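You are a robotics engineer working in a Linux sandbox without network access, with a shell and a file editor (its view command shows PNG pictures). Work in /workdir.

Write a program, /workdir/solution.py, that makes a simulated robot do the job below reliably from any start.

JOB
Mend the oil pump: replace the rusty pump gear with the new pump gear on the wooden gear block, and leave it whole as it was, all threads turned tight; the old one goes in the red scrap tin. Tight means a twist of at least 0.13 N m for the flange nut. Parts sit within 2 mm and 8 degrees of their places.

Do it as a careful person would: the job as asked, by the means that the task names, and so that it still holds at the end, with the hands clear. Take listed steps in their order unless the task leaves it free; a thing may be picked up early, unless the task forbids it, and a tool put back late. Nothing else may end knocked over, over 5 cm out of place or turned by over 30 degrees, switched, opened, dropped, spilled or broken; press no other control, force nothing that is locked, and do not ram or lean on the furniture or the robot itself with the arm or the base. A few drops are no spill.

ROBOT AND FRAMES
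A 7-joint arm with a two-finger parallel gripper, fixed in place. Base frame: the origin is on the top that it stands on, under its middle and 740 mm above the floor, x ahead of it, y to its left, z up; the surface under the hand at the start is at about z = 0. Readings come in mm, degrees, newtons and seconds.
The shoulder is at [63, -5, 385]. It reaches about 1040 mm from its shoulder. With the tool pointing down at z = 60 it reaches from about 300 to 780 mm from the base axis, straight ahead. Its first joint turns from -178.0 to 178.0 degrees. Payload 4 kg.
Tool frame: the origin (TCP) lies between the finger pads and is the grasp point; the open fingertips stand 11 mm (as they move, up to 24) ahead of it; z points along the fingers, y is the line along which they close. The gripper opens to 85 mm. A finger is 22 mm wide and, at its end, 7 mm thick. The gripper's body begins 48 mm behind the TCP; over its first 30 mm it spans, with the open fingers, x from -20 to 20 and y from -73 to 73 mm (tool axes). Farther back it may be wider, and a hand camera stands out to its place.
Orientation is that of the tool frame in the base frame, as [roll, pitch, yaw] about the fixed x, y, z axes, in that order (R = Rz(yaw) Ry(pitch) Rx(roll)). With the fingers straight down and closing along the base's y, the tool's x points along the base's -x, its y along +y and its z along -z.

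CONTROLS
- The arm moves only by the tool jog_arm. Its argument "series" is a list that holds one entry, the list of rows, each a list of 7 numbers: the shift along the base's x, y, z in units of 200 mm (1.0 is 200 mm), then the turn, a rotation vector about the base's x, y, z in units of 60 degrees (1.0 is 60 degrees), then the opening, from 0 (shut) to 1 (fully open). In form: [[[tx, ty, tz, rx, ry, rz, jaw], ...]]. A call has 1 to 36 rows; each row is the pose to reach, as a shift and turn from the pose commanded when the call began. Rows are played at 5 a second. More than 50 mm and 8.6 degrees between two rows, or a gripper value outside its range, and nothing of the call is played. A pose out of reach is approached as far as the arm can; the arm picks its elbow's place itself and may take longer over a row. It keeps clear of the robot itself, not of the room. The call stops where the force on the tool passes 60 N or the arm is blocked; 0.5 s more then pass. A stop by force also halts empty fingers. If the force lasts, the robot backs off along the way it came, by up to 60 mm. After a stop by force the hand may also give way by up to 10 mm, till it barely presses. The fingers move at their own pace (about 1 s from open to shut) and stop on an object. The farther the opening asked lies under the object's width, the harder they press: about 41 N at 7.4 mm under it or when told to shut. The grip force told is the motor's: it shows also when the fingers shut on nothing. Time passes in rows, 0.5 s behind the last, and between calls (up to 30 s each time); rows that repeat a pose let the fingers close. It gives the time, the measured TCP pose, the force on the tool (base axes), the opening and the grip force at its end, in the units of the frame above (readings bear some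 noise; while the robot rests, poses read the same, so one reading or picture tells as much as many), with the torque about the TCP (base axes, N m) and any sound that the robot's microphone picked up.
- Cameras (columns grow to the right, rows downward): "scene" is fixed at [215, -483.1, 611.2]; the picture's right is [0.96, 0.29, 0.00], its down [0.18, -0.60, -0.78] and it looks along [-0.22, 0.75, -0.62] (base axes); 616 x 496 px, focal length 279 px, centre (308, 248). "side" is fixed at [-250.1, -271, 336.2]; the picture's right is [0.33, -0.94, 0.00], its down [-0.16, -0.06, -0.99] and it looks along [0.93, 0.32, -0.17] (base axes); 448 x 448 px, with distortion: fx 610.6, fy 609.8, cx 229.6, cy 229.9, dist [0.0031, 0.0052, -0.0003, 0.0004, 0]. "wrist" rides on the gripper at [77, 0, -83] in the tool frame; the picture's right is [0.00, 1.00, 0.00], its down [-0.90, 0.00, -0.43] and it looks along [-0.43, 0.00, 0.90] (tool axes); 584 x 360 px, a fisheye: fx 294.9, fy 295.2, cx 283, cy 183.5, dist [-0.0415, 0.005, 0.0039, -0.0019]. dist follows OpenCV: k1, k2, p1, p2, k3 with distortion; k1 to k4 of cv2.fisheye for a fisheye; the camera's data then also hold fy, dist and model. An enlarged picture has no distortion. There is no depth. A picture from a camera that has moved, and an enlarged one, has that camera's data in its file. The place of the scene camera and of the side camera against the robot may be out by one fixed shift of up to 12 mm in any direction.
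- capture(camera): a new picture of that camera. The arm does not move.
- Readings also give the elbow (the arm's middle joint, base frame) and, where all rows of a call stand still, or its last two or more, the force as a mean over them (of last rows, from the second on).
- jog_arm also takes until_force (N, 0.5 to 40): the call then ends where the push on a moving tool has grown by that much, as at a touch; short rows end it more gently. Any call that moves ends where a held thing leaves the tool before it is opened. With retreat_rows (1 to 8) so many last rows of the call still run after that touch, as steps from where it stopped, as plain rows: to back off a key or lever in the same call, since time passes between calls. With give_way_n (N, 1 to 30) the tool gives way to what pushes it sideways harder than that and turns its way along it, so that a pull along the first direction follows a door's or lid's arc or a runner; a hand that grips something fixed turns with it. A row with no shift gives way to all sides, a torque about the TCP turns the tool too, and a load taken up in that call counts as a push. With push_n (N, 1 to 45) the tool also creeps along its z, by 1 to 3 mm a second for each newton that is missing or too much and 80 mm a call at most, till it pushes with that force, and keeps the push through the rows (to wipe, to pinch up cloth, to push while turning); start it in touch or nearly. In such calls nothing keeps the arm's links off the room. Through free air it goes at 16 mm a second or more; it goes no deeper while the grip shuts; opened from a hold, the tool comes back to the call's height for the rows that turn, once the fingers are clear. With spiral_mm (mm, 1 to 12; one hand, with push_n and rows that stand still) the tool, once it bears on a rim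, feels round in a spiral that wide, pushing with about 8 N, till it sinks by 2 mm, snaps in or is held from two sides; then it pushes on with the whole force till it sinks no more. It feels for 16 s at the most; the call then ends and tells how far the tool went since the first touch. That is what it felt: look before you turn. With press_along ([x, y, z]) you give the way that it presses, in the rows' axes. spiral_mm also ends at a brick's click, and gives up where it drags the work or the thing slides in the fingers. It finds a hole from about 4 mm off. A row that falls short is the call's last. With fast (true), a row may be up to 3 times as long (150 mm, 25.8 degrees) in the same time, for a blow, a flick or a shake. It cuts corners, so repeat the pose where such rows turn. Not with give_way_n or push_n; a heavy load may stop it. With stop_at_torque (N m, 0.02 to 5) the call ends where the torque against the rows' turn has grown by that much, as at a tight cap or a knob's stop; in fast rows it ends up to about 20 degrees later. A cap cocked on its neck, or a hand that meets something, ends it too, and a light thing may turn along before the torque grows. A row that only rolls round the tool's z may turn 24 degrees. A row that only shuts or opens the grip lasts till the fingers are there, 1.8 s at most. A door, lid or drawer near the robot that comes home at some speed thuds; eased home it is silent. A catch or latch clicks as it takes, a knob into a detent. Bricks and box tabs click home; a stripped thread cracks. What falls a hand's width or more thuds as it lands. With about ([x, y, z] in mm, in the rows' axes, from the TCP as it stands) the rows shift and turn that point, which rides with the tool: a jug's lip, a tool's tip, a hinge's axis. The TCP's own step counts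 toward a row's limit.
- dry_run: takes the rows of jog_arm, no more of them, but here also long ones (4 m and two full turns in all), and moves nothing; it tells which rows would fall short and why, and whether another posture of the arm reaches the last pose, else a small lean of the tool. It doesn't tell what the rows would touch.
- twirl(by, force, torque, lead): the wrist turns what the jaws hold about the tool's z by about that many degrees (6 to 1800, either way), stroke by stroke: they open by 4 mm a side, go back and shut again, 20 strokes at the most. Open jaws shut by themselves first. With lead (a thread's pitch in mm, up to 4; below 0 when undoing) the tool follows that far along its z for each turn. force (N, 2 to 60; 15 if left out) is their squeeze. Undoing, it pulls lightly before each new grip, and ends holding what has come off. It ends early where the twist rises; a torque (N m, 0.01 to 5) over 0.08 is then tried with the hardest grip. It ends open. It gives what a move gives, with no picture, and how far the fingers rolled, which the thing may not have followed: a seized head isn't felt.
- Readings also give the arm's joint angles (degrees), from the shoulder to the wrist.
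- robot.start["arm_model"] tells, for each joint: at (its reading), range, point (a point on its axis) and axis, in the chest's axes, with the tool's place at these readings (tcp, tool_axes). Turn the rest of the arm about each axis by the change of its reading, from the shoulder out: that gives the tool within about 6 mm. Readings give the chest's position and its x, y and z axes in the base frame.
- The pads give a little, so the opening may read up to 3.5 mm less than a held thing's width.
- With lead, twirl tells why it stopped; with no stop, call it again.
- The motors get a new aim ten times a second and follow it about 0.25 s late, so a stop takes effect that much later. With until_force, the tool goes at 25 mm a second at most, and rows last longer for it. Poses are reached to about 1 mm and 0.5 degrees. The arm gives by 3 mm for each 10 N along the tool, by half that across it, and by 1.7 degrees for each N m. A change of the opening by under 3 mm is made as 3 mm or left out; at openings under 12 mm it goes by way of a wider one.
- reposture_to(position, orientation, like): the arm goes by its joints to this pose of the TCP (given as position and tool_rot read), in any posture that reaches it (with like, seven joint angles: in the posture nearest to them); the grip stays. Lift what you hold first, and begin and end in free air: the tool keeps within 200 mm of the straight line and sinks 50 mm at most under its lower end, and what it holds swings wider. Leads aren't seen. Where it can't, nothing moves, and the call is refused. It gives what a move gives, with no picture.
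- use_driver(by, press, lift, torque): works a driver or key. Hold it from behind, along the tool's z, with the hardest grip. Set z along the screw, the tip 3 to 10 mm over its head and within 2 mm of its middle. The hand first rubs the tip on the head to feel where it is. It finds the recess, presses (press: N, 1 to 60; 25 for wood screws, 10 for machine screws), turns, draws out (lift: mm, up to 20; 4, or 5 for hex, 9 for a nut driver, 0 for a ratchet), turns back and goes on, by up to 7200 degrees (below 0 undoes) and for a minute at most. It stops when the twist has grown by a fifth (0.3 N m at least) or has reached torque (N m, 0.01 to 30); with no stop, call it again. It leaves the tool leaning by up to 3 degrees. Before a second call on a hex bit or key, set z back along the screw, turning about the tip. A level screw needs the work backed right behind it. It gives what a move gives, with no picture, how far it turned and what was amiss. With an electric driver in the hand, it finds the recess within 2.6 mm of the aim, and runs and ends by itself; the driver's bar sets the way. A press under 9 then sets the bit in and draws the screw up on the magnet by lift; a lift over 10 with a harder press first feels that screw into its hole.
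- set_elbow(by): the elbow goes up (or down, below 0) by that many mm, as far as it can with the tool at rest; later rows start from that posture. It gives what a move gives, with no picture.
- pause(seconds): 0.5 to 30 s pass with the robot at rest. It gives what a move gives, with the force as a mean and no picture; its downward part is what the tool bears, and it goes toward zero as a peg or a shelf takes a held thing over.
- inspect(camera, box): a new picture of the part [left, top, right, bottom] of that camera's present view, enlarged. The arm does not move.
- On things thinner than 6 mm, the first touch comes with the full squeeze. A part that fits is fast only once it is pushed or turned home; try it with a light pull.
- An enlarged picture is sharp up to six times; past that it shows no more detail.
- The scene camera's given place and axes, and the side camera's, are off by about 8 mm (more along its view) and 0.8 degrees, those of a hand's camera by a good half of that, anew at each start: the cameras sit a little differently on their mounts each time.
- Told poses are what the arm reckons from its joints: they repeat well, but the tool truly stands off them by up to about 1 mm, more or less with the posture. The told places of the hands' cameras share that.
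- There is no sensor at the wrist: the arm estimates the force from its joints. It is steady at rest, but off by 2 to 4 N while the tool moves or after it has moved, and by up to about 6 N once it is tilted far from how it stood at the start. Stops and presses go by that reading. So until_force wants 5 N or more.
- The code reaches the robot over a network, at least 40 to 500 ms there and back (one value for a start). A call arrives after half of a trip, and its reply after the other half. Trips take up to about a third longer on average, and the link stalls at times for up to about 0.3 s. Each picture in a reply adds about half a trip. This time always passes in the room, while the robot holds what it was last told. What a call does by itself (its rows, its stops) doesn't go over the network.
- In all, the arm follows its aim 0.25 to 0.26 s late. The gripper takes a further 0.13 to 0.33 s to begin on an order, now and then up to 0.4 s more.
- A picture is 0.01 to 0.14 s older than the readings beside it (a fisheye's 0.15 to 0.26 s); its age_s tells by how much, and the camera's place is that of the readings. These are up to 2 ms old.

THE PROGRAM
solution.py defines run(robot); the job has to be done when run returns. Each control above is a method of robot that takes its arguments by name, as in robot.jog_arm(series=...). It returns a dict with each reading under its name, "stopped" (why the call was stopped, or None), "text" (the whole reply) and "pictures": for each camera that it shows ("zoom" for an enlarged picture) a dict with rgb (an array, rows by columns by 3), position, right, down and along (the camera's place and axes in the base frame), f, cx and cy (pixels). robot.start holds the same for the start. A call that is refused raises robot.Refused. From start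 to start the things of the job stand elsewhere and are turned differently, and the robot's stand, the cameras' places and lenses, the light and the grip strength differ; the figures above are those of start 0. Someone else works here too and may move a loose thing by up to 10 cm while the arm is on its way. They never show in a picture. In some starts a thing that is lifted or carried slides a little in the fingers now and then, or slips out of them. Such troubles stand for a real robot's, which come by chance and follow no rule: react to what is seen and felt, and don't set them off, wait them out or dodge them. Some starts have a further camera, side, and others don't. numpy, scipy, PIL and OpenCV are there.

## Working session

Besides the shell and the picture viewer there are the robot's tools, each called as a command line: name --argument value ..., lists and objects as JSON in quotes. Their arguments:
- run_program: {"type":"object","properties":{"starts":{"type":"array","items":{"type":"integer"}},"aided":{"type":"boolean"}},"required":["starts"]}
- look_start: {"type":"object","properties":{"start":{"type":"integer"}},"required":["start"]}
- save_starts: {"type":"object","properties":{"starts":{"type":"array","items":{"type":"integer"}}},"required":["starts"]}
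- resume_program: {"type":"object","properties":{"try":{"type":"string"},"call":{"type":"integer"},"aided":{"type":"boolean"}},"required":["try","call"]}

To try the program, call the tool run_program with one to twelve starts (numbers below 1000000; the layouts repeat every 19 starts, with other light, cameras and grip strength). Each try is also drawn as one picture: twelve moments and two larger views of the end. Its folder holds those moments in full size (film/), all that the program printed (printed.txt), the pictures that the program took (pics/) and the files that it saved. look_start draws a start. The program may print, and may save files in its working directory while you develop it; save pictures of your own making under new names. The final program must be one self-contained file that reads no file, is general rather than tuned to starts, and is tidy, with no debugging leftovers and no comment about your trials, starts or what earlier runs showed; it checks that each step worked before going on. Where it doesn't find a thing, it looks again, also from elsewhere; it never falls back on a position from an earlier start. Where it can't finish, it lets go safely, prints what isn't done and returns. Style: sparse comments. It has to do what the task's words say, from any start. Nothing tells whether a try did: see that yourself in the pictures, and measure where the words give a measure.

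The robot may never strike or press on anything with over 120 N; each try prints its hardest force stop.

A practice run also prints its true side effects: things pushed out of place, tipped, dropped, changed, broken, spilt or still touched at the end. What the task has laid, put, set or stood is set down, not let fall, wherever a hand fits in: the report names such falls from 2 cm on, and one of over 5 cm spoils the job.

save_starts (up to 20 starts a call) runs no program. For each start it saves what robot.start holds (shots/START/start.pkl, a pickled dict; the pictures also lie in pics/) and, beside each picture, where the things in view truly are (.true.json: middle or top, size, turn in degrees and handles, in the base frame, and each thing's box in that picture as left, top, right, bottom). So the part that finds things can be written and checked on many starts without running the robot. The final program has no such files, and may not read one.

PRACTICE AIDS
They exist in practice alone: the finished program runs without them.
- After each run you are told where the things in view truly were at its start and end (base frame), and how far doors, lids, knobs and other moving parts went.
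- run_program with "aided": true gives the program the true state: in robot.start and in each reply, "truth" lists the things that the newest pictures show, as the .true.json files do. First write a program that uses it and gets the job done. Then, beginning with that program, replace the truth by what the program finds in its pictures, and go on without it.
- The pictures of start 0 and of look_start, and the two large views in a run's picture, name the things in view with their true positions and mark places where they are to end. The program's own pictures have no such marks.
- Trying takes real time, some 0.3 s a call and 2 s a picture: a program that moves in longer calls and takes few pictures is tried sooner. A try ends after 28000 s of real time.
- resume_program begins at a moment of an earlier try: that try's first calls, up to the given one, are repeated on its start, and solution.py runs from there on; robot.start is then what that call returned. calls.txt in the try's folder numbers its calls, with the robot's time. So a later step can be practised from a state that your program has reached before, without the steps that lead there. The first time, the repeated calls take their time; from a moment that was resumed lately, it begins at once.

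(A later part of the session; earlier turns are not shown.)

```bash
cd /workdir; cat p3_parts.py p4_arm.py
```

```text
# ---------------------------------------------------------------- the pump and its parts

STUD_X, GEAR_X = 56.0, 18.0
GEAR_Z, PLATE_Z, COVER_Z, NUT_Z, STUD_TOP = 42.0, 54.5, 57.0, 76.0, 92.0
PITCH = 1.5
LID = rounded(140, 55.8, 16.3)


def base_shape():
    shape = Shape((96, 51), 0, STUD_TOP, 2.5)
    shape.fill(rounded(190, 100, 1), 0, 10)
    shape.ring(rounded(190, 100, 1), 10)
    shape.fill(rounded(140, 50.8, 17), 10, 52)
    shape.ring(rounded(140, 50.8, 17), 10.1)
    for x in (-STUD_X, STUD_X):
        shape.fill(circle(5, x), 52, STUD_TOP)
        shape.ring(circle(3.8, x), STUD_TOP)
    return shape


def add_cover(shape, z):
    shape.fill(LID, z, z + 19)
    shape.ring(LID, z + 19)
    for x in (-GEAR_X, GEAR_X):
        shape.fill(circle(10, x), z + 19, z + 23)
        shape.ring(circle(10, x), z + 23)
        shape.ring(circle(11.4, x), z + 19)
    return shape


def whole_pump_shape():
    shape = add_cover(base_shape(), COVER_Z)
    shape.fill(LID, 52, COVER_Z)
    for x in (-STUD_X, STUD_X):
        shape.fill(circle(10, x), NUT_Z, NUT_Z + 12)
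    return shape


def open_pump_shape():
    shape = base_shape()
    shape.ring(rounded(140, 50.8, 17), 52)
    for side in (-1, 1):
        shape.stroke([side * (21.7 * unit(a) + (GEAR_X, 0, 0)) + 52 * UP for a in range(-140, 141, 10)])
    return shape


def cover_shape():
    shape = add_cover(Shape((71, 29), 0, 23, 2.5), 0)
    for x in (-STUD_X, STUD_X):
        shape.ring(circle(5.8, x), 19)
    return shape


def plate_shape():
    shape = Shape((71, 29), -2.5, 2.5, 2.5)
    shape.fill(LID, -2.5, 2.5)
    shape.ring(LID, -2.5, 2.5)
    for x, radius in ((-STUD_X, 5.9), (-GEAR_X, 7.5), (GEAR_X, 7.5), (STUD_X, 5.9)):
        shape.fill(circle(radius, x), -2.5, 2.5, solid=False)
        shape.ring(circle(radius, x), -2.5, 2.5)
    return shape


def nut_shape():
    shape, hexagon = Shape((11, 11), 0, 12, 1.0), circle(9.55, corners=6)
    shape.fill(circle(10.4), 0, 2)
    shape.ring(circle(10.4), 0)
    shape.fill(hexagon, 2, 12)
    shape.ring(hexagon, 12)
    for x, y in hexagon:
        shape.stroke([(x, y, 3), (x, y, 12)])
    shape.fill(circle(5), 0, 12, solid=False)
    shape.ring(circle(5), 0, 12)
    return shape


def gear_teeth():
    flank = np.array([(12.3, 1.2, 0), (16.5, 1.2, 0), (20.9, 0.2, 0)])
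    tooth = np.vstack([flank * (1, -1, 1), flank[::-1], 12.3 * unit(18)])
    return np.vstack([tooth @ spin(a).T for a in range(0, 360, 36)])[:, :2]


def gear_face_shape():
    """The upper end of a gear: all that shows of it in its pocket."""
    shape = Shape((21, 21), -28, 28, 1.5)
    shape.fill(gear_teeth(), -10, 10)
    shape.ring(gear_teeth(), 10)
    shape.cylinder(6.5, 10, 28)
    shape.ring(circle(5.5), 28)
    return shape


def gear_shape():
    shape = gear_face_shape()
    shape.ring(gear_teeth(), -10)
    for a in range(0, 360, 36):
        shape.stroke([20.9 * unit(a) + z * UP for z in (-10, 10)])
    shape.cylinder(6.5, -28, -10)
    shape.ring(circle(5.5), -28)
    shape.ring(circle(6.5), -10, 10)
    return shape


def tin_shape():
    shape = Shape((61, 51), 0, 35, 3.0)
    shape.ring(rounded(120, 100, 10), 34)
    shape.ring(rounded(114, 94, 7), 35)
    return shape


def grounded(shape, R):
    """The pose in which a shape so turned touches the table."""
    return Pose(-(shape.hull @ R[2]).min() * UP, R)


def tipped(shape, tilt, yaw, roll=0):
    return grounded(shape, spin(yaw) @ turn((0, tilt, 0)) @ spin(roll))


# tool: the tool's pose in the part's frame; skew: degrees by which it is off the part's axis
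Grip = namedtuple("Grip", "tool skew")


class Part:
    """A loose part. Its pose is sure once it has been seen there and not let go or lost since."""
    half_turn = turn((180, 0, 0))

    def __init__(self, name, shape, pose, seat=None):
        self.name, self.shape, self.pose, self.seat = name, shape, pose, seat
        self.sure = pose is not None
        self.size = norm(shape.hull).max()

    def facing_up(self, pose):
        """The same pose, told with the upper end up if both ends are alike."""
        return Pose(pose.p, pose.R @ self.half_turn) if self.ends_alike and pose.axis[2] < 0 else pose

    def side_grip(self, pose, skew, side, anchor, depth):
        """A grip on a tipped part that closes level, with the fingertips depth beyond a point of its axis."""
        downhill = heading(-pose.R[2])
        R = spin(downhill) @ turn((0, -skew, 0)) @ down(side)
        return Grip(Pose(anchor * UP - (finger_tip(self.width) - depth) * R[:, 2], R), skew)


class Lid(Part):
    """The cover or the wear plate, gripped across its width."""
    width, opening, room = 56, 70, ((-45, 45), (0, 62), (45, 45))

    def __init__(self, name, shape, seat, tips, ends_alike):
        super().__init__(name, shape, seat, seat)
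        self.tips, self.ends_alike = tips, ends_alike

    def rests(self):
        return [tipped(self.shape, 0, yaw) for yaw in range(0, 180, 5)]

    def odd_rests(self):
        return [tipped(self.shape, tilt, yaw, roll) for yaw in range(0, 360, 6)
                for tilt, roll in ((8, 0), (17, 0), (28, 0), (12, 90), (25, 90), (42, 90), (13, 45), (13, -45))]

    def perches(self):
        return [self.seat.shifted(z * UP) for z in range(0, 45, 3)]

    def grips(self, pose):
        return [Grip(Pose(np.array([x, 0, self.tips + finger_tip(self.width)]), down(yaw)), 0)
                for x in (0, 15, -15, 30, -30) for yaw in (0, 180)]


class Gear(Part):
    """Gripped by the upper end of its shaft."""
    width, opening, room, ends_alike = 13, 28, ((0, 70),), True
    stages = (0, 53, 90)

    def rests(self):
        return ([tipped(self.shape, 0, yaw) for yaw in range(0, 36, 6)]
                + [tipped(self.shape, 53, yaw, 18) for yaw in range(0, 360, 10)]
                + [tipped(self.shape, 90, yaw, 18) for yaw in range(0, 180, 10)])

    def odd_rests(self):
        return [tipped(self.shape, tilt, yaw, roll).shifted(z * UP) for yaw in range(0, 360, 15) for roll in (0, 18)
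                for tilt, z in ((0, 8), (18, 0), (36, 0), (36, 6), (53, 6), (72, 0), (72, 6))]

    def perches(self):
        return [Pose(self.seat.p + z * UP, spin(yaw)) for z in (0, 10, 20) for yaw in range(0, 36, 6)]

    def grips(self, pose):
        grips = [Grip(Pose((13 + finger_tip(self.width)) * UP, down(yaw)), 0) for yaw in range(0, 360, 18)]
        for skew, side in itertools.product((25, 40, 53, 65, 78, 90) if lean(pose.axis) > 20 else (), (0, 180)):
            anchor = 12.5 + 7 * unit(skew)[0] + 11 * unit(skew)[1]
            grips.append(self.side_grip(pose, skew, side, anchor, 7))
        return grips


class Nut(Part):
    """Gripped by its hexagon, above the flange."""
    width, opening, room, ends_alike = 17, 30, ((0, 42),), False
    stages = (0, 15, 30, 101, 120)

    def rests(self):
        return ([tipped(self.shape, tilt, yaw) for tilt in (0, 180) for yaw in range(0, 60, 10)]
                + [tipped(self.shape, 98, yaw, roll) for yaw in range(0, 360, 12) for roll in (0, 30)])

    def odd_rests(self):
        return [tipped(self.shape, tilt, yaw, roll) for tilt in (20, 40, 65, 125, 155)
                for yaw in range(0, 360, 20) for roll in (0, 30)]

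    def perches(self):
        return [Pose(self.seat.p + z * UP, spin(yaw)) for z in range(0, 18, 2) for yaw in range(0, 60, 10)]

    def grips(self, pose):
        if lean(pose.axis) < 35:
            return [Grip(Pose((4 + finger_tip(self.width)) * UP, down(yaw)), 0) for yaw in range(30, 360, 60)]
        return [self.side_grip(pose, lean(pose.axis) - slant, side, 6, 3)
                for slant in (45, 30, 15, 0, -15) for side in (0, 180)]
# ---------------------------------------------------------------- arm and hand camera

class Slipped(Exception):
    """The held part has left the fingers."""


def tilt_and_yaw(R):
    axis = np.cross(-UP, R[:, 2])
    tilt = axis / max(norm(axis), 1e-9) * lean(-R[:, 2])
    return tilt, heading((turn(-tilt) @ R)[:, 0])


def between(start, goal, step=38.0):
    shift, rotation = goal.p - start.p, rotvec(goal.R @ start.R.T)
    count = int(np.ceil(max(1, norm(shift) / step, norm(rotation) / 8)))
    return [Pose(start.p + shift * t, turn(rotation * t) @ start.R) for t in np.arange(1, count + 1) / count]


class Arm:
    """Turns absolute poses into the robot's rows, which count from the commanded pose (aim)."""

    def __init__(self, robot):
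        self.robot = robot
        self.hub = flat(robot.start["arm_model"]["point"][0])
        self.held_width = None
        self.read(robot.start, reset=True)
        self.jaw = OPEN

    def read(self, reply, reset=False):
        self.reply, self.width = reply, reply["width"]
        self.pose = Pose(np.array(reply["position"], float),
                         Rotation.from_euler("xyz", reply["tool_rot"], degrees=True).as_matrix())
        if reset:
            self.aim = self.pose
        if self.held_width and ("left the tool" in (reply["stopped"] or "") or self.width < 0.6 * self.held_width):
            self.held_width = None
            raise Slipped
        return reply

    def rows(self, poses, jaws):
        return [[[float(v) for v in (*(pose.p - self.aim.p) / 200, *rotvec(pose.R @ self.aim.R.T) / 60, jaw / OPEN)]
                 for pose, jaw in zip(poses, jaws)]]

    def play(self, poses, jaw=None, **guards):
        """Run through poses; False if the call was stopped on the way."""
        jaws = np.broadcast_to(self.jaw if jaw is None else jaw, len(poses))
        for i in range(0, len(poses), 36):
            reply = self.robot.jog_arm(series=self.rows(poses[i:i + 36], jaws[i:i + 36]), **guards)
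            self.aim, self.jaw = poses[i:i + 36][-1], jaws[i:i + 36][-1]
            if self.read(reply, reset=bool(reply["stopped"]))["stopped"]:
                return False
        return True

    def fly(self, poses, jaw=None):
        """Run through poses in free air, and keep the aim in step with the readings."""
        jaws = np.broadcast_to(self.jaw if jaw is None else jaw, len(poses))
        if not self.play(poses + poses[-1:], np.r_[jaws, jaws[-1]]) or norm(self.pose.p - self.aim.p) > 5:
            self.aim = self.pose
            raise Trouble("the arm did not get where it was sent")
        self.aim = Pose(self.aim.p + 0.3 * (self.pose.p - self.aim.p),
                        turn(0.3 * rotvec(self.pose.R @ self.aim.R.T)) @ self.aim.R)

    def feel(self, goal, force=7):
        """Go straight to goal; False if something was touched first."""
        return self.play(between(self.aim, goal, 15), until_force=force)

    def spiral(self):
        """Feel round for the hole under what the tool bears on."""
        self.read(self.robot.jog_arm(series=self.rows([self.aim] * 2, [self.jaw] * 2), push_n=8, spiral_mm=3), reset=True)

    def grip(self, width):
        self.held_width = None
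        self.play([self.aim], width)

    def bearing(self, point):
        return heading(point - self.hub)

    def radius(self, point):
        return norm(point[..., :2] - self.hub[:2])

    def within_reach(self, point, far):
        return self.hub + np.clip(self.radius(point), 260, far) * unit(self.bearing(point)) + point[2] * UP

    def roll(self, pose):
        """About where the last joint stands at a pose."""
        return wrap(tilt_and_yaw(pose.R)[1] - self.bearing(pose.p))

    def reaches(self, *poses):
        return "would fall short" not in self.robot.dry_run(series=self.rows(poses, [self.jaw] * len(poses)))

    def arc(self, start, goal):
        """Poses round the arm's foot that never wind the wrist past its stop."""
        joint = self.reply["joint angles"][6]
        ends = np.array([[self.bearing(pose.p), self.radius(pose.p), pose.p[2], self.roll(pose), *tilt_and_yaw(pose.R)[0]]
                         for pose in (start, goal)])
        ends[0, 3] = joint + wrap(ends[0, 3] - joint)
        span = ends[1] - ends[0]
        length = norm([np.radians(span[0]) * ends[:, 1].max(), span[1], span[2]])
        count = int(np.ceil(max(1, length / 38, (abs(span[0] + span[3]) + norm(span[4:])) / 8)))
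        return [Pose(self.hub + radius * unit(bearing) + z * UP, turn(tilt) @ down(bearing + roll))
                for bearing, radius, z, roll, *tilt in np.linspace(*ends, count + 1)[1:]]

    def travel(self, goal, level, jaw=None, rise=38):
        """Up to level, across, and down to goal."""
        start, end = (Pose(flat(pose.p, max(level, pose.p[2])), pose.R) for pose in (self.aim, goal))
        lift = between(self.aim, start, rise) if start.p[2] > self.aim.p[2] + 0.5 else []
        path = self.arc(start, end) + (between(end, goal) if end.p[2] > goal.p[2] else [])
        self.fly(lift + path, [self.jaw] * len(lift) + [self.jaw if jaw is None else jaw] * len(path))


class Eye:
    """The hand camera, hung on the tool pose that the arm tells."""

    def __init__(self, arm):
        self.arm = arm
        self.wide = View(arm.robot.start["pictures"]["wrist"])
        self.seat = arm.pose.inv @ self.wide.camera
        self.mount = Pose(self.wide.camera.R.T @ (self.wide.camera.p - arm.pose.p), EYE)

    def view(self, reply, name):
        return View(reply["pictures"][name], self.mount, self.arm.pose, self.arm.width)

    def capture(self):
        return self.view(self.arm.robot.capture(camera="wrist"), "wrist")

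    def zoom(self, centre, half):
        size = np.array(self.wide.rgb.shape[1::-1])
        low = np.clip(centre - half, 0, np.maximum(size - 2 * half, 0))
        box = [int(v) for v in (*low, *np.minimum(low + 2 * half, size))]
        return self.view(self.arm.robot.inspect(camera="wrist", box=box), "zoom")

    def look(self, point, radius):
        """An enlarged view of a ball of that radius."""
        self.wide.camera = Pose(self.arm.pose.p, self.arm.pose.R @ self.seat.R) @ self.mount
        half = self.wide.lens["f"] * np.arctan(radius / norm(point - self.wide.camera.p))
        return self.zoom(self.wide.project(point), max(half, 49))

    def tiles(self):
        size = np.array(self.wide.rgb.shape[1::-1])
        return [self.zoom(size / 2 + shift, 100) for shift in grid((-92, 92), (-80, 80))]
```

```bash
cd /workdir; cat p5_table.py p6_bench.py p7_hand.py
```

```text
# ---------------------------------------------------------------- the table

class Survey:
    """Maps of the table, a cell a millimetre, from sets of pictures taken at several places."""

    def __init__(self, looks, centre, half):
        self.looks, self.corner = looks, flat(centre) - (half, half, 0)
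        self.cells = patch(flat(centre), half, 1)
        textures, tints, seen = map(np.array, zip(*map(self.mosaic, looks)))
        match = np.zeros(self.cells.shape[:2])
        for a, b in itertools.combinations(textures, 2):
            match = np.maximum(match, blurred(a * b, 6) / np.sqrt(blurred(a * a, 6) * blurred(b * b, 6) + 1e-10))
        # Only what lies in the table's plane looks alike from every place.
        tints = tints - np.median(tints[seen & (match > 0.8)], axis=0)
        coloured = norm(tints) > 0.2
        self.seen = seen.sum(0) > 1
        self.bare = (match > 0.65) & self.seen & ~(coloured & seen).any(0)
        self.coloured = ndimage.binary_opening((coloured | ~seen).all(0) & seen.any(0), iterations=2)
        self.red = (red(*np.moveaxis(tints, -1, 0)) | ~seen).all(0) & seen.any(0)

    def mosaic(self, views):
        layers, sharpest = np.zeros((*self.cells.shape[:2], 4), np.float32), np.zeros(self.cells.shape[:2])
        for view in views:
            pixels, scale = view.project(self.cells), view.lens["f"] / view.camera.p[2]
            image = np.log(blurred(view.rgb, scale) + 6)
            grey = image.mean(2)
            layer = np.dstack([grey - blurred(grey, 4 * scale), image - grey[..., None]])
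            sharpness = ndimage.minimum_filter(view.shows(pixels), 13) * scale
            layers[sharpness > sharpest] = view.sample(layer, pixels)[sharpness > sharpest]
            sharpest = np.maximum(sharpness, sharpest)
        return layers[..., 0], layers[..., 1:], sharpest > 0

    def index(self, points):
        cells = np.clip(np.round(points - self.corner).astype(int), 0, len(self.cells) - 1)
        return cells[..., 0], cells[..., 1]

    def relief(self, *placed):
        """The heights of shapes at their poses."""
        heights = np.zeros(self.cells.shape[:2], np.float32)
        for shape, pose in placed:
            points = pose.at(shape.skin)
            np.maximum.at(heights, self.index(points), points[:, 2] + 0.7)
        return ndimage.grey_closing(heights, 3)

    def blobs(self, mask, size, count):
        """The middles of the patches of a mask that are most nearly of that size."""
        merit = blurred(mask, 0.5 * size) - blurred(mask, 1.3 * size)
        peaks = (merit == ndimage.maximum_filter(merit, 31)) & (merit > 0.06)
        return self.cells[peaks][np.argsort(-merit[peaks])[:count]]

    def views_of(self, point, size):
        """From each set, the picture that shows most of a ball."""
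        ball = point + box_points((-size, -size, 0), (size, size, 0), size / 2)
        shares = [[(view.shows(view.project(ball)).mean(), view) for view in views] for views in self.looks]
        best = [max(share, key=lambda item: item[0]) for share in shares]
        return [view for share, view in best if share > 0.4]


def hand_points(width):
    """Points of the fingers, the gripper's body and the camera (tool frame)."""
    finger = np.vstack([box_points(low, high, 3 if i < 2 else 6) for i, (low, high) in enumerate(finger_boxes(width))])
    return np.vstack([finger, finger * (1, -1, 1), box_points((-22, -73, -78), (22, 73, -48), 8),
                      box_points((-45, -60, -200), (45, 60, -80), 15), box_points((50, -30, -120), (102, 30, -72), 8)])
# ---------------------------------------------------------------- finding things

HIGH, MIDDLE, LOW = 330.0, 220.0, 130.0


class Bench:
    """What is known of the pump, the parts and the table, and the looks that find it out."""

    def __init__(self, robot):
        self.arm = Arm(robot)
        self.eye = Eye(self.arm)
        self.whole, self.body = whole_pump_shape(), open_pump_shape()
        self.parts = []

    def hover(self, point, z, roll=0.0):
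        """Bring the open, empty hand over a point, or as near as it reaches."""
        place = self.arm.within_reach(flat(point, z), 650 if z > MIDDLE else 700)
        self.arm.travel(Pose(place, down(self.arm.bearing(place) + roll)), z, OPEN)

    def rolls(self, *angles):
        return sorted(angles, reverse=self.arm.roll(self.arm.aim) > 0)

    def tiles(self, point, z):
        looks = []
        for roll in self.rolls(-60, 0, 60):
            self.hover(point, z, roll)
            looks.append(self.eye.tiles())
        return looks

    def pump_guesses(self, view):
        """Where a picture shows something like the pump on its green base, with a rating."""
        cells = patch(10 * UP, 800, 10)
        cells = cells[view.tinted(cells, green) & (np.abs(self.arm.radius(cells) - 500) < 330)]
        rests = [Pose(np.zeros(3), spin(yaw)) for yaw in range(0, 180, 6)]
        rim = np.c_[circle(1) * (86, 44), np.full(40, 10)]
        found = [search([view], self.whole, rests, patch(flat(centre), 84, 4), most=80)[0]
                 for centre in np.unique(np.round(cells[:, :2] / 120), axis=0) * 120]
        return [(score + 0.5 * view.tinted(pose.at(rim), green).mean(), pose) for score, pose in found]

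    def find_pump(self):
        arm = self.arm
        guesses = self.pump_guesses(View(arm.robot.start["pictures"]["scene"])) + self.pump_guesses(self.eye.capture())
        lookouts = [arm.hub + 480 * unit(arm.bearing(arm.pose.p) + swing) for swing in (0, 45, -45, 90, -90)]
        rests = [Pose(np.zeros(3), spin(yaw)) for yaw in range(0, 180, 4)]
        for _ in range(12):
            score, guess = max(guesses, key=lambda item: item[0], default=(0, None))
            if score > 0.45:
                guesses = [item for item in guesses if norm(item[1].p - guess.p) > 60]
                self.hover(guess.p, HIGH)
                view = self.eye.look(guess.p + 40 * UP, 170)
                pose = search([view], self.whole, rests, patch(guess.p, 70, 2.5))[0][1]
                pose = fit([view], self.whole, pose, (10, 10, 10, 1, 1, 5), reach=3)
                if agreement([view], self.whole, pose) > 0.45:
                    return Pose(flat(pose.p), spin(pose.yaw))
            elif lookouts:
                self.hover(lookouts.pop(0), HIGH)
                guesses += self.pump_guesses(self.eye.capture())
        raise Trouble("the pump was not found")

    def take_bearings(self):
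        """Measure the pump and the camera's mount, and map the table."""
        pump = self.find_pump()
        looks = self.tiles(pump.p, HIGH)
        views = [self.eye.look(pump.p + 40 * UP, 125)]
        for (x, z), roll in zip(((0, 180), (45, 135), (0, 150), (-45, 135), (0, 180)), self.rolls(-100, -50, 0, 50, 100)):
            self.hover(pump.at((x, 0, 0)), z, roll)
            views.append(self.eye.look(pump.p + 55 * UP, 115))
        self.pump, self.eye.mount = calibrate(views, self.whole, pump, self.eye.mount)
        if agreement(views, self.whole, self.pump) < 0.5:
            raise Trouble("the pump could not be measured")
        for view in itertools.chain(*looks):
            view.camera = view.told @ self.eye.mount
        self.table = Survey(looks, self.pump.p, 360)
        self.fixed = self.table.relief((self.body, self.pump))
        self.clutter = self.table.coloured & (ndimage.maximum_filter(self.fixed, 21) == 0)

    def others(self, part):
        return [other for other in self.parts if other is not part and other.pose is not None]

    def heights(self, part):
        """The heights of all that may be in the way of a part; other things count as high as the tin."""
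        parts = self.table.relief(*[(other.shape, other.pose) for other in self.others(part)])
        return np.maximum.reduce([self.fixed, parts, 36 * self.clutter])

    def taken(self, part, pose):
        return any(type(other) is type(part) and norm(other.pose.p - pose.p) < 12 for other in self.others(part))

    def guesses(self, part, survey, odd):
        """Poses at which a survey may show a part, best first."""
        heights = self.heights(part)
        known = ndimage.maximum_filter(heights, 17)[self.table.index(survey.cells)] > 0
        strange = survey.seen & ~survey.bare & ~known & (np.abs(self.arm.radius(survey.cells) - 480) < 300)
        centres = list(survey.blobs(strange, min(part.size, 45), 4 if odd else 6))
        centres += [self.pump.at(point) for point in grid((-65, 0, 65), (-32, 32), [0])]
        support = ndimage.maximum_filter(heights * ~self.clutter, 9)
        found, step = [], np.clip(part.size / 20, 1.3, 3)
        for centre in centres:
            views, places = survey.views_of(centre, part.size + 15), patch(centre, 36, step)
            if not (odd and isinstance(part, Lid)):
                places[..., 2] = support[self.table.index(places)]
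            found += [(views, pose) for _, pose in
                      search(views, part.shape, part.odd_rests() if odd else part.rests(), places, 2, most=70)]
        views = survey.views_of(part.seat.p, part.size + 10)
        found += [(views, search(views, part.shape, part.perches(), patch(np.zeros(3), 3, 1.5))[0][1])]
        found = [(views, fit(views, part.shape, pose, (4, 4, 4, 6, 6, 6), reach=2.5)) for views, pose in found if views]
        rated = [(agreement(views, part.shape, pose), pose) for views, pose in found if not self.taken(part, pose)]
        return sorted(rated, key=lambda item: -item[0])

    def examine(self, part, guess):
        """Look for a part close to a guess, from two sides."""
        views = []
        for roll in self.rolls(-55, 55):
            self.hover(guess.p, max(LOW, guess.p[2] + 70), roll)
            views.append(self.eye.look(guess.p, part.size + 25))
        level = guess.p[2] - grounded(part.shape, guess.R).p[2]
        places = patch(flat(guess.p, max(level, 0)), 18, np.clip(part.size / 25, 1, 2.5))
        starts = [guess] + [pose for _, pose in search(views, part.shape, part.rests(), places, 4)]
        poses = [fit(views, part.shape, fit(views, part.shape, pose, (5, 5, 5, 8, 8, 8), reach=3), (3, 3, 3, 5, 5, 5))
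                 for pose in starts]
        pose = max(poses, key=lambda pose: agreement(views, part.shape, pose))
        if agreement(views, part.shape, pose) < 0.35 or self.taken(part, pose):
            return False
        pose = part.facing_up(pose)
        if isinstance(part, Lid) and abs(wrap(pose.yaw - part.pose.yaw)) > 90:
            pose = Pose(pose.p, pose.R @ spin(180))
        part.pose, part.sure = pose, True
        return True

    def surveys(self, part):
        if part.pose is None:
            yield self.table
        else:
            yield Survey(self.tiles(part.pose.p, MIDDLE), part.pose.p, 230)
        yield Survey(self.tiles(self.pump.p, HIGH), self.pump.p, 360)
        for side in (1, -1):
            centre = self.arm.hub + 480 * unit(self.arm.bearing(self.pump.p) + 25 * side)
            yield Survey(self.tiles(centre, HIGH), centre, 320)

    def hunt(self, part):
        """Find a part whose place is not sure."""
        if part.pose is not None and self.examine(part, part.pose):
            return
        for survey in self.surveys(part):
            for odd in (False, True):
                tried = []
                for score, guess in self.guesses(part, survey, odd):
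                    if score > 0.25 and len(tried) < 2 and all(norm(guess.p - place) > 15 for place in tried):
                        tried.append(guess.p)
                        if self.examine(part, guess):
                            return
        raise Trouble(f"the {part.name} was not found")
# ---------------------------------------------------------------- handling parts

CARRY = STUD_TOP + 8


class Hand:
    """Picks parts up, however they lie, and sets them down."""

    def __init__(self, bench):
        self.bench, self.arm, self.eye = bench, bench.arm, bench.eye
        self.part = self.held = None

    def clash(self, heights, tool, *widths):
        """By how much the hand would dip into things."""
        points = tool.at(np.vstack([hand_points(width) for width in widths]))
        return (heights[self.bench.table.index(points)] - points[:, 2]).max()

    def comfortable(self, tool):
        tilt = lean(-tool.axis)
        outward = tool.R[2, 0] > 0.5 * np.sin(np.radians(tilt)) and abs(self.arm.roll(tool)) < 75
        return abs(self.arm.roll(tool)) < 125 and tilt < (57 if outward else 33)

    def choose_grip(self, part):
        heights = self.bench.heights(part)
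        margins = [ndimage.maximum_filter(heights, size) for size in (9, 3)]
        options = []
        for grip in part.grips(part.pose):
            tool = part.pose @ grip.tool
            if self.comfortable(tool):
                cost = 2 * grip.skew + norm(grip.tool.p[:2]) + 0.1 * abs(self.arm.roll(tool))
                if isinstance(part, Lid):
                    cost += 100 * (abs(self.arm.roll(part.seat @ grip.tool)) > 120)
                options.append((cost, grip, tool))
        options.sort(key=lambda option: option[0])
        for heights, spare in itertools.product(margins, (part.opening - part.width, 7)):
            for _, grip, tool in options:
                opening = part.width + spare + 4 * (isinstance(part, Nut))
                if (self.clash(heights, tool, opening, part.width) < 0.5
                        and self.arm.reaches(tool.shifted(-35 * tool.axis), tool)):
                    return grip, opening
        raise Trouble(f"the fingers cannot get at the {part.name}")

    def confirm(self, part):
        """A last look from close by; False if the part is no longer there."""
        view = self.eye.look(part.pose.p, part.size + 10)
        pose = search([view], part.shape, [part.pose], patch(np.zeros(3), 3, 0.6))[0][1]
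        pose = fit([view], part.shape, pose, (2, 2, 0.2, 0.3, 0.3, 4), reach=1.5)
        if agreement([view], part.shape, pose) < 0.3:
            return False
        part.pose = pose
        return True

    def grasp(self, part):
        """Close the fingers on a part and give the grip, or None if that failed."""
        arm = self.arm
        grip, opening = self.choose_grip(part)
        tool = part.pose @ grip.tool
        arm.travel(tool.shifted(-35 * tool.axis), LOW, opening)
        if self.confirm(part):
            tool = part.pose @ grip.tool
            arm.fly(between(arm.aim, tool.shifted(-24 * tool.axis)))
            if arm.feel(tool) or norm(arm.pose.p - tool.p) < 1.5:
                arm.grip(0)
                if -3 < arm.width - part.width < 5:
                    self.part, self.held, arm.held_width = part, grip.tool.inv, arm.width
                    return grip
            self.let_go(opening)
        part.sure = False
        return None

    def take(self, part):
        """End with a part held along its axis; one that lies badly is first laid better."""
        for _ in range(9):
            if not part.sure:
                self.bench.hunt(part)
            grip = self.grasp(part)
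            if grip is not None:
                if grip.skew == 0:
                    return
                self.right(part)
        raise Trouble(f"the {part.name} could not be picked up")

    def let_go(self, opening):
        arm = self.arm
        self.part = None
        arm.grip(opening)
        arm.fly(between(arm.aim, arm.aim.shifted(-35 * arm.aim.axis), 18))

    def carry(self, pose):
        """Bring the held part to a pose, over the studs."""
        arm, goal = self.arm, pose @ self.held.inv
        hang = max(-(self.held.at(self.part.shape.hull) @ tool.R[2]).min() for tool in (arm.aim, goal))
        arm.travel(goal, CARRY + hang, rise=14)

    def check_hold(self):
        """Measure how the part sits in the fingers."""
        arm, shape = self.arm, self.part.shape
        pose = arm.pose @ self.held
        view = self.eye.look(pose.p, self.part.size + 8)
        slack = (3, 1, 0.7, 0.3, 1.5, 2)
        best = fit([view], shape, pose, slack, arm.pose.R)
        turns = [Pose(pose.p, turn(a * arm.pose.R[:, 1]) @ pose.R) for a in (0, -4, 4, -8, 8, -13, 13)]
        slid = search([view], shape, turns, patch(np.zeros(3), 8, 0.8, arm.pose.R.T[::2]), most=80)[0][1]
        slid = fit([view], shape, slid, (3, 1, 3, 1, 4, 4), arm.pose.R)
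        if agreement([view], shape, slid) > agreement([view], shape, best) + 0.06:
            best = slid
        if agreement([view], shape, best) > 0.3:
            self.held = arm.pose.inv @ best

    def gap(self, pose):
        return (self.arm.pose @ self.held).p[2] - pose.p[2]

    def set_down(self, pose):
        """Lower the held part till it stands, and let go; False if it did not meet its ground there."""
        arm, part = self.arm, self.part
        self.carry(pose.shifted(14 * UP))
        touched = not arm.feel(pose.shifted(-6 * UP) @ self.held.inv, 6)
        if not touched or self.gap(pose) > 9:
            return False
        part.pose = pose
        self.let_go(part.opening)
        return True

    def places(self, part, turns, near):
        """Poses on bare table where a held part and the hand have room, best first."""
        table, arm = self.bench.table, self.arm
        heights = self.bench.heights(part)
        free = ndimage.distance_transform_edt(table.bare & (heights == 0))
        heights = ndimage.maximum_filter(heights, 15)
        points = table.cells[::10, ::10].reshape(-1, 3)
        points = points[np.abs(arm.radius(points) - 480) < 185]
        options = []
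        for cost, R in turns:
            spare = np.min([free[table.index(points + x * flat(R[:, 0]))] - radius for x, radius in part.room], 0)
            costs = cost + norm(points - flat(near)) - 3 * np.minimum(spare, 18)
            options += [(c, grounded(part.shape, R).shifted(p)) for c, p in zip(costs[spare > 0], points[spare > 0])]
        for _, pose in sorted(options, key=lambda option: option[0]):
            tool = pose @ self.held.inv
            if self.comfortable(tool) and self.clash(heights, tool, part.opening) < 1.5 and arm.reaches(tool):
                yield pose

    def lay(self, part, choices):
        """Set the held part down at the first good place that the choices give."""
        for _ in range(3):
            pose = next(choices(), None)
            if pose is None:
                break
            if self.set_down(pose):
                return
            self.bench.table.bare &= norm(self.bench.table.cells - flat(pose.p)) > 40
        raise Trouble(f"there is no room to put the {part.name} down")

    def park(self, part):
        yaw = part.seat.yaw if isinstance(part, Lid) else (self.arm.aim @ self.held).yaw
        turns = [(abs(a) / 2, spin(yaw + a)) for a in (0, 30, -30, 60, -60, 90, -90)]
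        self.lay(part, lambda: self.places(part, turns, part.seat.p))

    def right(self, part):
        """Lay a part that is held askew down nearer to upright, its upper end towards the arm."""
        arm, pose = self.arm, part.pose
        upright = spin(-heading(pose.axis)) @ pose.R
        near = arm.hub + np.clip(arm.radius(pose.p), 480, 600) * unit(arm.bearing(pose.p))

        def choices():
            for tilt in part.stages:
                R = turn((0, tilt - lean(pose.axis), 0)) @ upright
                turns = [(abs(a), spin(arm.bearing(near) + 180 + a) @ R) for a in (0, 35, -35, 65, -65)]
                for place in self.places(part, turns, near):
                    if tilt == 0 or arm.radius(place.p) > 420:
                        yield place

        self.lay(part, choices)
        part.sure = False

    def insert(self, seat, entry, slack):
        """Lower the held part from entry above its seat till it is within slack of it."""
        arm = self.arm
        self.carry(seat.shifted(entry * UP))
        for attempt in range(5):
            self.check_hold()
            arm.fly(between(arm.aim, seat.shifted(entry * UP) @ self.held.inv))
            for _ in range(3):
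                arm.feel(seat.shifted(-3.5 * UP) @ self.held.inv, 8)
                stuck = self.gap(seat)
                if stuck < slack:
                    return
                if attempt > 0:
                    arm.spiral()
                if self.gap(seat) > stuck - 1.5:
                    break
                seat = Pose(flat((arm.pose @ self.held).p, seat.p[2]), seat.R)
            arm.fly(between(arm.aim, arm.aim.shifted((entry - self.gap(seat)) * UP), 12))
        raise Trouble(f"the {self.part.name} would not go into its place")

    def transfer(self, part, put):
        """Take a part and put it, starting again wherever it slips from the fingers."""
        for _ in range(6):
            try:
                if self.part is not part:
                    self.take(part)
                return put(part)
            except Slipped:
                self.lose(part)
        raise Trouble(f"the {part.name} keeps slipping from the fingers")

    def lose(self, part):
        pose = self.arm.pose @ self.held
        ground = self.bench.heights(part)[self.bench.table.index(pose.p)]
        part.pose, part.sure = grounded(part.shape, pose.R).shifted(flat(pose.p, ground)), False
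        self.let_go(part.opening)
```

```bash
cd /workdir; cat p8_job.py shim.py traced.py build.py tr.sh
```

```text
# ---------------------------------------------------------------- the job

THREAD = 9.0
TWIST = 0.25


class Job:
    def __init__(self, robot):
        self.bench = Bench(robot)
        self.hand = Hand(self.bench)
        self.arm, self.eye = self.bench.arm, self.bench.eye

    def seat(self, x, z):
        return self.bench.pump @ Pose(np.array([x, 0, z]), EYE)

    def look_round(self):
        self.bench.take_bearings()
        self.nuts = [Nut("flange nut", nut_shape(), self.seat(x, NUT_Z), self.seat(x, NUT_Z)) for x in (STUD_X, -STUD_X)]
        self.cover = Lid("pump cover", cover_shape(), self.seat(0, COVER_Z), 4, ends_alike=False)
        self.plate = Lid("wear plate", plate_shape(), self.seat(0, PLATE_Z), -1.5, ends_alike=True)
        self.bench.parts += [*self.nuts, self.cover, self.plate]

    def read_nut(self, nut):
        """See how high a nut sits on its stud and how it is turned; False if it is not there."""
        self.bench.hover(nut.seat.p, LOW + 5, np.clip(self.arm.roll(self.arm.aim), -100, 100))
        view = self.eye.look(nut.seat.p + 10 * UP, 24)
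        pose = search([view], nut.shape, nut.perches(), patch(np.zeros(3), 0.6, 0.6))[0][1]
        pose = fit([view], nut.shape, Pose(flat(nut.seat.p, pose.p[2]), pose.R), (0.3, 0.3, 3, 0.1, 0.1, 10), reach=1.5)
        nut.pose, nut.sure = Pose(flat(nut.seat.p, pose.p[2]), spin(pose.yaw)), agreement([view], nut.shape, pose) > 0.3
        return nut.sure

    def spin_nut(self, nut, sense, strokes):
        """Half turns that follow the thread (sense 1 undoes); they end early at a twist, and with the jaws shut."""
        arm = self.arm
        grip = min(nut.grips(nut.pose), key=lambda grip: abs(arm.roll(nut.pose @ grip.tool) + 90 * sense))
        start = nut.pose @ grip.tool
        if norm(arm.aim.p - start.p) > 5:
            arm.travel(start.shifted(22 * UP), LOW, nut.opening)
            if not arm.feel(start):
                raise Trouble("the fingers did not get round the nut")
        for stroke in range(strokes):
            sweep = [Pose(start.p, spin(sense * angle) @ start.R) for angle in np.linspace(0, 180, 9)]
            if stroke or norm(rotvec(arm.aim.R @ start.R.T)) > 20:
                arm.play([arm.aim] + [Pose(arm.aim.p, pose.R) for pose in sweep[-2::-1]] + [start], nut.opening)
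            arm.grip(0)
            if abs(arm.width - nut.width) > 5:
                raise Trouble("the fingers did not close on the nut")
            if not arm.play(sweep[1:], **({"stop_at_torque": TWIST} if sense < 0 else {})):
                break
            start = start.shifted(sense * PITCH / 2 * UP)
            nut.pose = nut.pose.shifted(sense * PITCH / 2 * UP)
        return (Pose(np.zeros(3), spin(180)) @ grip.tool).inv

    def undo_nut(self, nut):
        arm, hand = self.arm, self.hand
        if not self.read_nut(nut):
            raise Trouble("a nut was not seen on its stud")
        nut.pose = Pose(nut.seat.p, nut.pose.R)
        for strokes in (13, 2, 2, 3):
            hand.held = self.spin_nut(nut, 1, strokes)
            hand.part, arm.held_width, top = nut, arm.width, arm.aim
            try:
                if arm.feel(top.shifted(7 * UP), 8):
                    break
                arm.fly([top])
            except Slipped:
                hand.lose(nut)
                break
            hand.part = arm.held_width = None
        else:
            raise Trouble("a nut would not come off")
        hand.transfer(nut, hand.park)

    def start_nut(self, nut):
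        hand = self.hand
        yaw = (self.arm.aim @ hand.held).yaw + self.arm.bearing(nut.seat.p) - self.arm.bearing(self.arm.aim.p)
        hand.insert(Pose(nut.seat.p + THREAD * UP, spin(yaw)), 12, 3)
        hand.let_go(nut.opening)

    def do_up_nut(self, nut):
        arm = self.arm
        self.hand.transfer(nut, self.start_nut)
        tight = False
        for _ in range(5):
            if not self.read_nut(nut) or nut.pose.p[2] > NUT_Z + THREAD + 3:
                nut.sure = False
                self.hand.transfer(nut, self.start_nut)
                continue
            height = nut.pose.p[2] - NUT_Z
            if tight and height < 1.5:
                nut.pose = Pose(nut.seat.p, nut.pose.R)
                return
            self.spin_nut(nut, -1, max(0, round(2 * min(height, THREAD) / PITCH) - 2))
            reply = arm.read(arm.robot.twirl(by=720, lead=PITCH, torque=TWIST, force=20), reset=True)
            arm.jaw, tight = arm.width, "rose to the torque" in reply["text"]
            self.hand.let_go(nut.opening)
        raise Trouble("a nut would not tighten")

    def read_gears(self):
        """The poses of the gears in the open pump, each with how well it is seen and how brown it is."""
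        bench, shape = self.bench, gear_shape()
        bench.hover(bench.pump.p, LOW + 5, wrap(bench.pump.yaw - self.arm.bearing(bench.pump.p), 180))
        view = self.eye.look(bench.pump.p + 55 * UP, 55)
        found = []
        for x in (GEAR_X, -GEAR_X):
            seat = self.seat(x, GEAR_Z)
            pose = search([view], gear_face_shape(), [Pose(seat.p, spin(a)) for a in range(0, 36, 3)],
                          patch(np.zeros(3), 1.5, 0.5))[0][1]
            pose = fit([view], gear_face_shape(), pose, (1, 1, 0.2, 0.2, 0.2, 5), reach=1)
            face = pose.at(np.vstack([np.c_[circle(r), np.full(40, z)] for r, z in ((9.5, 10), (3, 28))]))
            r, _, b = np.median(view.sample(view.colours(), view.project(face)), axis=0)
            found.append((Pose(seat.p, spin(pose.yaw)), agreement([view], gear_face_shape(), pose), r - b))
        return shape, found

    def lift_out_rusty_gear(self):
        shape, found = self.read_gears()
        (good, _, grey), (rusty, _, brown) = sorted(found, key=lambda item: item[2])
        if brown - grey < 0.25:
            raise Trouble("neither gear looks rusty")
        self.good = Gear("sound gear", shape, good, good)
        self.rusty = Gear("rusty gear", shape, rusty, rusty)
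        self.new = Gear("new gear", shape, None, rusty)
        self.bench.parts += [self.good, self.rusty, self.new]
        self.tin = self.find_tin()
        self.hand.transfer(self.rusty, self.scrap)

    def see_tin(self, guess):
        view, shape = self.eye.look(guess + 20 * UP, 150), tin_shape()
        floor = box_points((-50, -40, 10), (50, 40, 10), 10)
        rests = [Pose(np.zeros(3), spin(yaw)) for yaw in range(0, 180, 5)]
        _, pose = search([view], shape, rests, patch(guess, 45, 2.5))[0]
        shown = view.shows(view.project(pose.at(floor)))
        return pose if view.tinted(pose.at(floor), red).sum() > max(0.7 * shown.sum(), 20) else None

    def find_tin(self):
        bench = self.bench
        for survey in bench.surveys(self.new):
            for guess in survey.blobs(survey.red, 60, 2):
                bench.hover(guess, MIDDLE)
                pose = self.see_tin(guess)
                if pose is not None:
                    return pose
        raise Trouble("the scrap tin was not found")

    def scrap(self, gear):
        hand = self.hand
        for _ in range(3):
            yaw = (self.arm.aim @ hand.held).yaw + self.arm.bearing(self.tin.p) - self.arm.bearing(self.arm.aim.p)
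            hand.carry(Pose(self.tin.p + (CARRY + 28) * UP, spin(yaw)))
            tin = self.see_tin(self.tin.p)
            if tin is not None and hand.set_down(Pose(tin.p + 32 * UP, spin(yaw))):
                self.tin = tin
                return
            hand.park(gear)
            self.tin = self.find_tin()
            hand.take(gear)
        raise Trouble("the rusty gear could not be set into the tin")

    def mesh(self, gear):
        hand, pump = self.hand, self.bench.pump
        along = self.arm.bearing(gear.seat.p) + wrap(pump.yaw - self.arm.bearing(gear.seat.p), 180)
        offset = (Pose(np.zeros(3), down(along)) @ hand.held).yaw
        yaw = offset + wrap(2 * pump.yaw + 18 - self.good.pose.yaw - offset, 36)
        hand.insert(Pose(gear.seat.p, spin(yaw)), 44, 2)
        gear.pose = Pose(gear.seat.p, spin(yaw))
        hand.let_go(gear.opening)

    def fit_new_gear(self):
        for _ in range(3):
            self.hand.transfer(self.new, self.mesh)
            if all(score > 0.3 for _, score, _ in self.read_gears()[1]):
                return
            self.new.sure = False
        raise Trouble("the new gear does not sit in the pump")

    def lay_on(self, lid):
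        hand, seat = self.hand, lid.seat
        if abs(self.arm.roll(seat @ hand.held.inv)) > 120:
            seat = Pose(seat.p, seat.R @ spin(180))
        hand.insert(seat, CARRY - 2 - seat.at(lid.shape.hull)[:, 2].min(), 1.5)
        lid.pose = seat
        hand.let_go(lid.opening)

    def fit_lid(self, lid):
        for _ in range(3):
            self.hand.transfer(lid, self.lay_on)
            lid.sure = False
            if self.bench.examine(lid, lid.pose) and norm(lid.pose.p - lid.seat.p) < 2.2 and lean(lid.pose.axis) < 2:
                return
        raise Trouble(f"the {lid.name} does not sit on the pump")

    def steps(self):
        return [("finding the pump", self.look_round),
                ("taking off the first nut", lambda: self.undo_nut(self.nuts[0])),
                ("taking off the second nut", lambda: self.undo_nut(self.nuts[1])),
                ("taking off the cover", lambda: self.hand.transfer(self.cover, self.hand.park)),
                ("taking off the wear plate", lambda: self.hand.transfer(self.plate, self.hand.park)),
                ("scrapping the rusty gear", self.lift_out_rusty_gear),
                ("fitting the new gear", self.fit_new_gear),
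                ("fitting the wear plate", lambda: self.fit_lid(self.plate)),
                ("fitting the cover", lambda: self.fit_lid(self.cover)),
                ("tightening the first nut", lambda: self.do_up_nut(self.nuts[0])),
                ("tightening the second nut", lambda: self.do_up_nut(self.nuts[1]))]

    def withdraw(self):
        """Put down what the hand holds and lift it clear."""
        arm, hand = self.arm, self.hand
        try:
            if hand.part is not None:
                hand.park(hand.part)
        except Slipped:
            pass
        if arm.jaw == 0:
            arm.grip(min(arm.width + 12, OPEN))
        arm.fly(between(arm.aim, Pose(flat(arm.aim.p, max(arm.aim.p[2], MIDDLE)), arm.aim.R), 25))


def run(robot):
    job = Job(robot)
    steps = job.steps()
    try:
        while steps:
            steps[0][1]()
            steps.pop(0)
        print("The pump is mended.")
    except (Trouble, robot.Refused) as trouble:
        print(f"Stopped: {trouble}. Not done: {', '.join(name for name, _ in steps)}.")
    try:
        job.withdraw()
    except (Trouble, robot.Refused) as trouble:
        print(f"The hand is not clear: {trouble}.")


# ======== development shim
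import pickle as _pk, sys as _sys, time as _time, traceback as _tb
def _fmt(x):
    if isinstance(x,Pose):
        if x.R[2,2]<-0.3 and abs(x.p[2])<1000 and not getattr(x,'part',0): t,y=tilt_and_yaw(x.R); return 'T(%.1f %.1f %.1f y%.0f l%.0f)'%(*x.p,y,norm(t))
        return 'P(%.1f %.1f %.1f y%.1f l%.0f)'%(*x.p,x.yaw,lean(x.axis))
    if isinstance(x,(float,np.floating)): return '%.2f'%x
    if isinstance(x,np.ndarray): return str(x.round(1).tolist()) if x.size<5 else 'arr'
    if isinstance(x,(list,tuple)): return '['+' '.join(map(_fmt,x))+']' if len(x)<5 else 'list%d'%len(x)
    if hasattr(x,'name'): return x.name
    return str(x) if isinstance(x,(int,str,bool,np.bool_,np.integer,type(None))) else type(x).__name__
class _Log:
    def __init__(s,robot): s.r=robot; s.start=robot.start; s.Refused=robot.Refused; s.L=[s.pack('start',{},robot.start)]; s.t=0; s.truth=robot.start.get('truth')
    def pack(s,name,kw,r):
        r=dict(r)
        if r.get('pictures'): r['pictures']={k:dict(v,rgb=cv2.imencode('.png',v['rgb'])[1]) for k,v in r['pictures'].items()}
        return (name,kw,r,[f.name for f in _tb.extract_stack()[:-2] if f.name[0] not in '_<'][-6:])
    def __getattr__(s,name):
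        def _f(**kw):
            r=getattr(s.r,name)(**kw); s.L.append(s.pack(name,kw,r)); s.t=r.get('time',s.t)
            if r.get('stopped') or r.get('heard') or name=='twirl' or 'spiral_mm' in kw:
                _say('  !',name,str(r.get('stopped'))[:70].split(';')[0],r.get('heard') or '',r.get('position'),'w',r.get('width'),'F',r.get('wrist_force'),[(k,v) for k,v in r.items() if k not in _STD])
            return r
        return _f
_STD=('stopped','text','time','position','tool_rot','wrist_force','mean force','torque','width','grasp_force','joint angles','elbow','chest position','chest axes','truth','pictures','heard')
_depth=[0]; _out=[None]; _robot=[None]
def _say(*a): print('%d %.0f'%(len(_robot[0].L)-1,_robot[0].t),' '*_depth[0]+' '.join(x if isinstance(x,str) else _fmt(x) if not isinstance(x,list) else str(x) for x in a),file=_out[0],flush=True)
def _wrap(owner,name,enter):
    f=owner[name] if isinstance(owner,dict) else getattr(owner,name); k=0 if isinstance(owner,dict) else 1
    def _g(*a,**kw):
        args=' '.join(_fmt(x) for x in a[k:]) if k else ''
        if enter: _say(name,args)
        _depth[0]+=1; t=_time.process_time()
        try: r=f(*a,**kw)
        except Exception as e: _depth[0]-=1; _say(name,'raised',repr(e)); raise
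        _depth[0]-=1; t=_time.process_time()-t
        if not enter or r is not None: _say(name,'' if enter else args,'->',_fmt(r),'cpu%.0f'%t if t>3 else '')
        return r
    if isinstance(owner,dict): owner[name]=_g
    else: setattr(owner,name,_g)
exec(TRACED)
_run=run
def run(robot,out='trace.txt'):
    _out[0]=open(out,'w') if out else _sys.stdout; log=_robot[0]=_Log(robot)
    try: _run(log)
    except Exception: _tb.print_exc(file=_out[0]); print('EXCEPTION')
    finally:
        if out: _pk.dump(log.L,open('log.pkl','wb')); _out[0].flush()
for n in ('calibrate',): _wrap(globals(),n,False)
_agree=agreement
def agreement(v,s,p):
    r=_agree(v,s,p)
    if _sys._getframe(1).f_code.co_name in('examine','confirm','check_hold','read_nut','read_gears','find_pump','take_bearings'): _notes.append('%.2f'%r)
    return r
_notes=[]
def _tr(part):
    L=_robot[0].L; key={'flange nut':'flange nut','pump cover':'pump cover','wear plate':'wear plate'}.get(part.name,'rusty' if 'rusty' in part.name else 'pump gear')
    for e in L[::-1]:
        if e[2].get('pictures'):
            c=[t for t in e[2].get('truth') or [] if key in t['name'] and (key!='pump gear' or 'rusty' not in t['name'])]
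            if part.pose is not None: c.sort(key=lambda t:norm(np.array(t['centre'])-part.pose.p))
            return ' '.join('true(%d %d %d y%d l%d)'%(*t['centre'],t['yaw'],t['tilt']) for t in c[:1 if part.sure else 2])
def _after(owner,name,what):
    f=getattr(owner,name)
    def _h(s,*a,**k):
        _notes.clear(); r=f(s,*a,**k); _say(name,*what(s,r,*a),*_notes); return r
    setattr(owner,name,_h)
_after(Bench,'examine',lambda s,r,p,g:(g,r,p.pose,_tr(p)))
_after(Bench,'guesses',lambda s,r,p,sv,odd:(odd,*sum([[a,b] for a,b in r[:4]],[])))
_after(Hand,'confirm',lambda s,r,p:(r,p.pose,_tr(p)))
_after(Hand,'check_hold',lambda s,r:(s.held.p,'lean',lean(-s.held.axis),'yaw',s.held.yaw))
_after(Hand,'choose_grip',lambda s,r,p:(p.pose@r[0].tool,r[0].skew,r[1]))
_after(Job,'read_nut',lambda s,r,p:(r,p.pose,_tr(p)))
_after(Job,'read_gears',lambda s,r:sum([list(x) for x in r[1]],[]))
for n in ('find_pump','tiles','hunt'): _wrap(Bench,n,n=='hunt')
for n in ('transfer','right','insert','lose'): _wrap(Hand,n,True)
_wrap(Hand,'set_down',False)
for n in ('undo_nut','do_up_nut'): _wrap(Job,n,True)
_wrap(Job,'see_tin',False); _wrap(Job,'spin_nut',False)
import glob,sys
src='\n\n\n'.join(open(f).read().strip('\n') for f in sorted(glob.glob('/workdir/p[0-9]_*.py')))+'\n'
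if 'final' not in sys.argv: src+=open('/workdir/shim.py').read().replace('exec(TRACED)',open('/workdir/traced.py').read())
compile(src,'solution.py','exec'); open('/workdir/solution.py','w').write(src); print(len(src.splitlines()),'lines')
grep -v -E '^ turn|fingers rolled|strokes|s rolled|^stopped' $1/trace.txt | grep -v 'STOPPED.*changed by as much' | sed -e 's/stopped in row.*as far along as the tool got/STOP/' -e 's/; the commanded pose is now the measured one//' -e 's/ T \[[^]]*\]//' -e 's/ \[[^]]*\]$//' -e "s/'size': \[[^]]*\], //g" -e "s/, 'foot_top_z': \[[^]]*\]//g" -e "s/'name': //g" -e "s/'centre': //g" -e 's/\.0\b//g' -e 's/array//g' -e 's/np.float64//g' -e 's/\(\.[0-9]\)[0-9]*/\1/g' -e 's/  */ /g' | cut -c1-190
```

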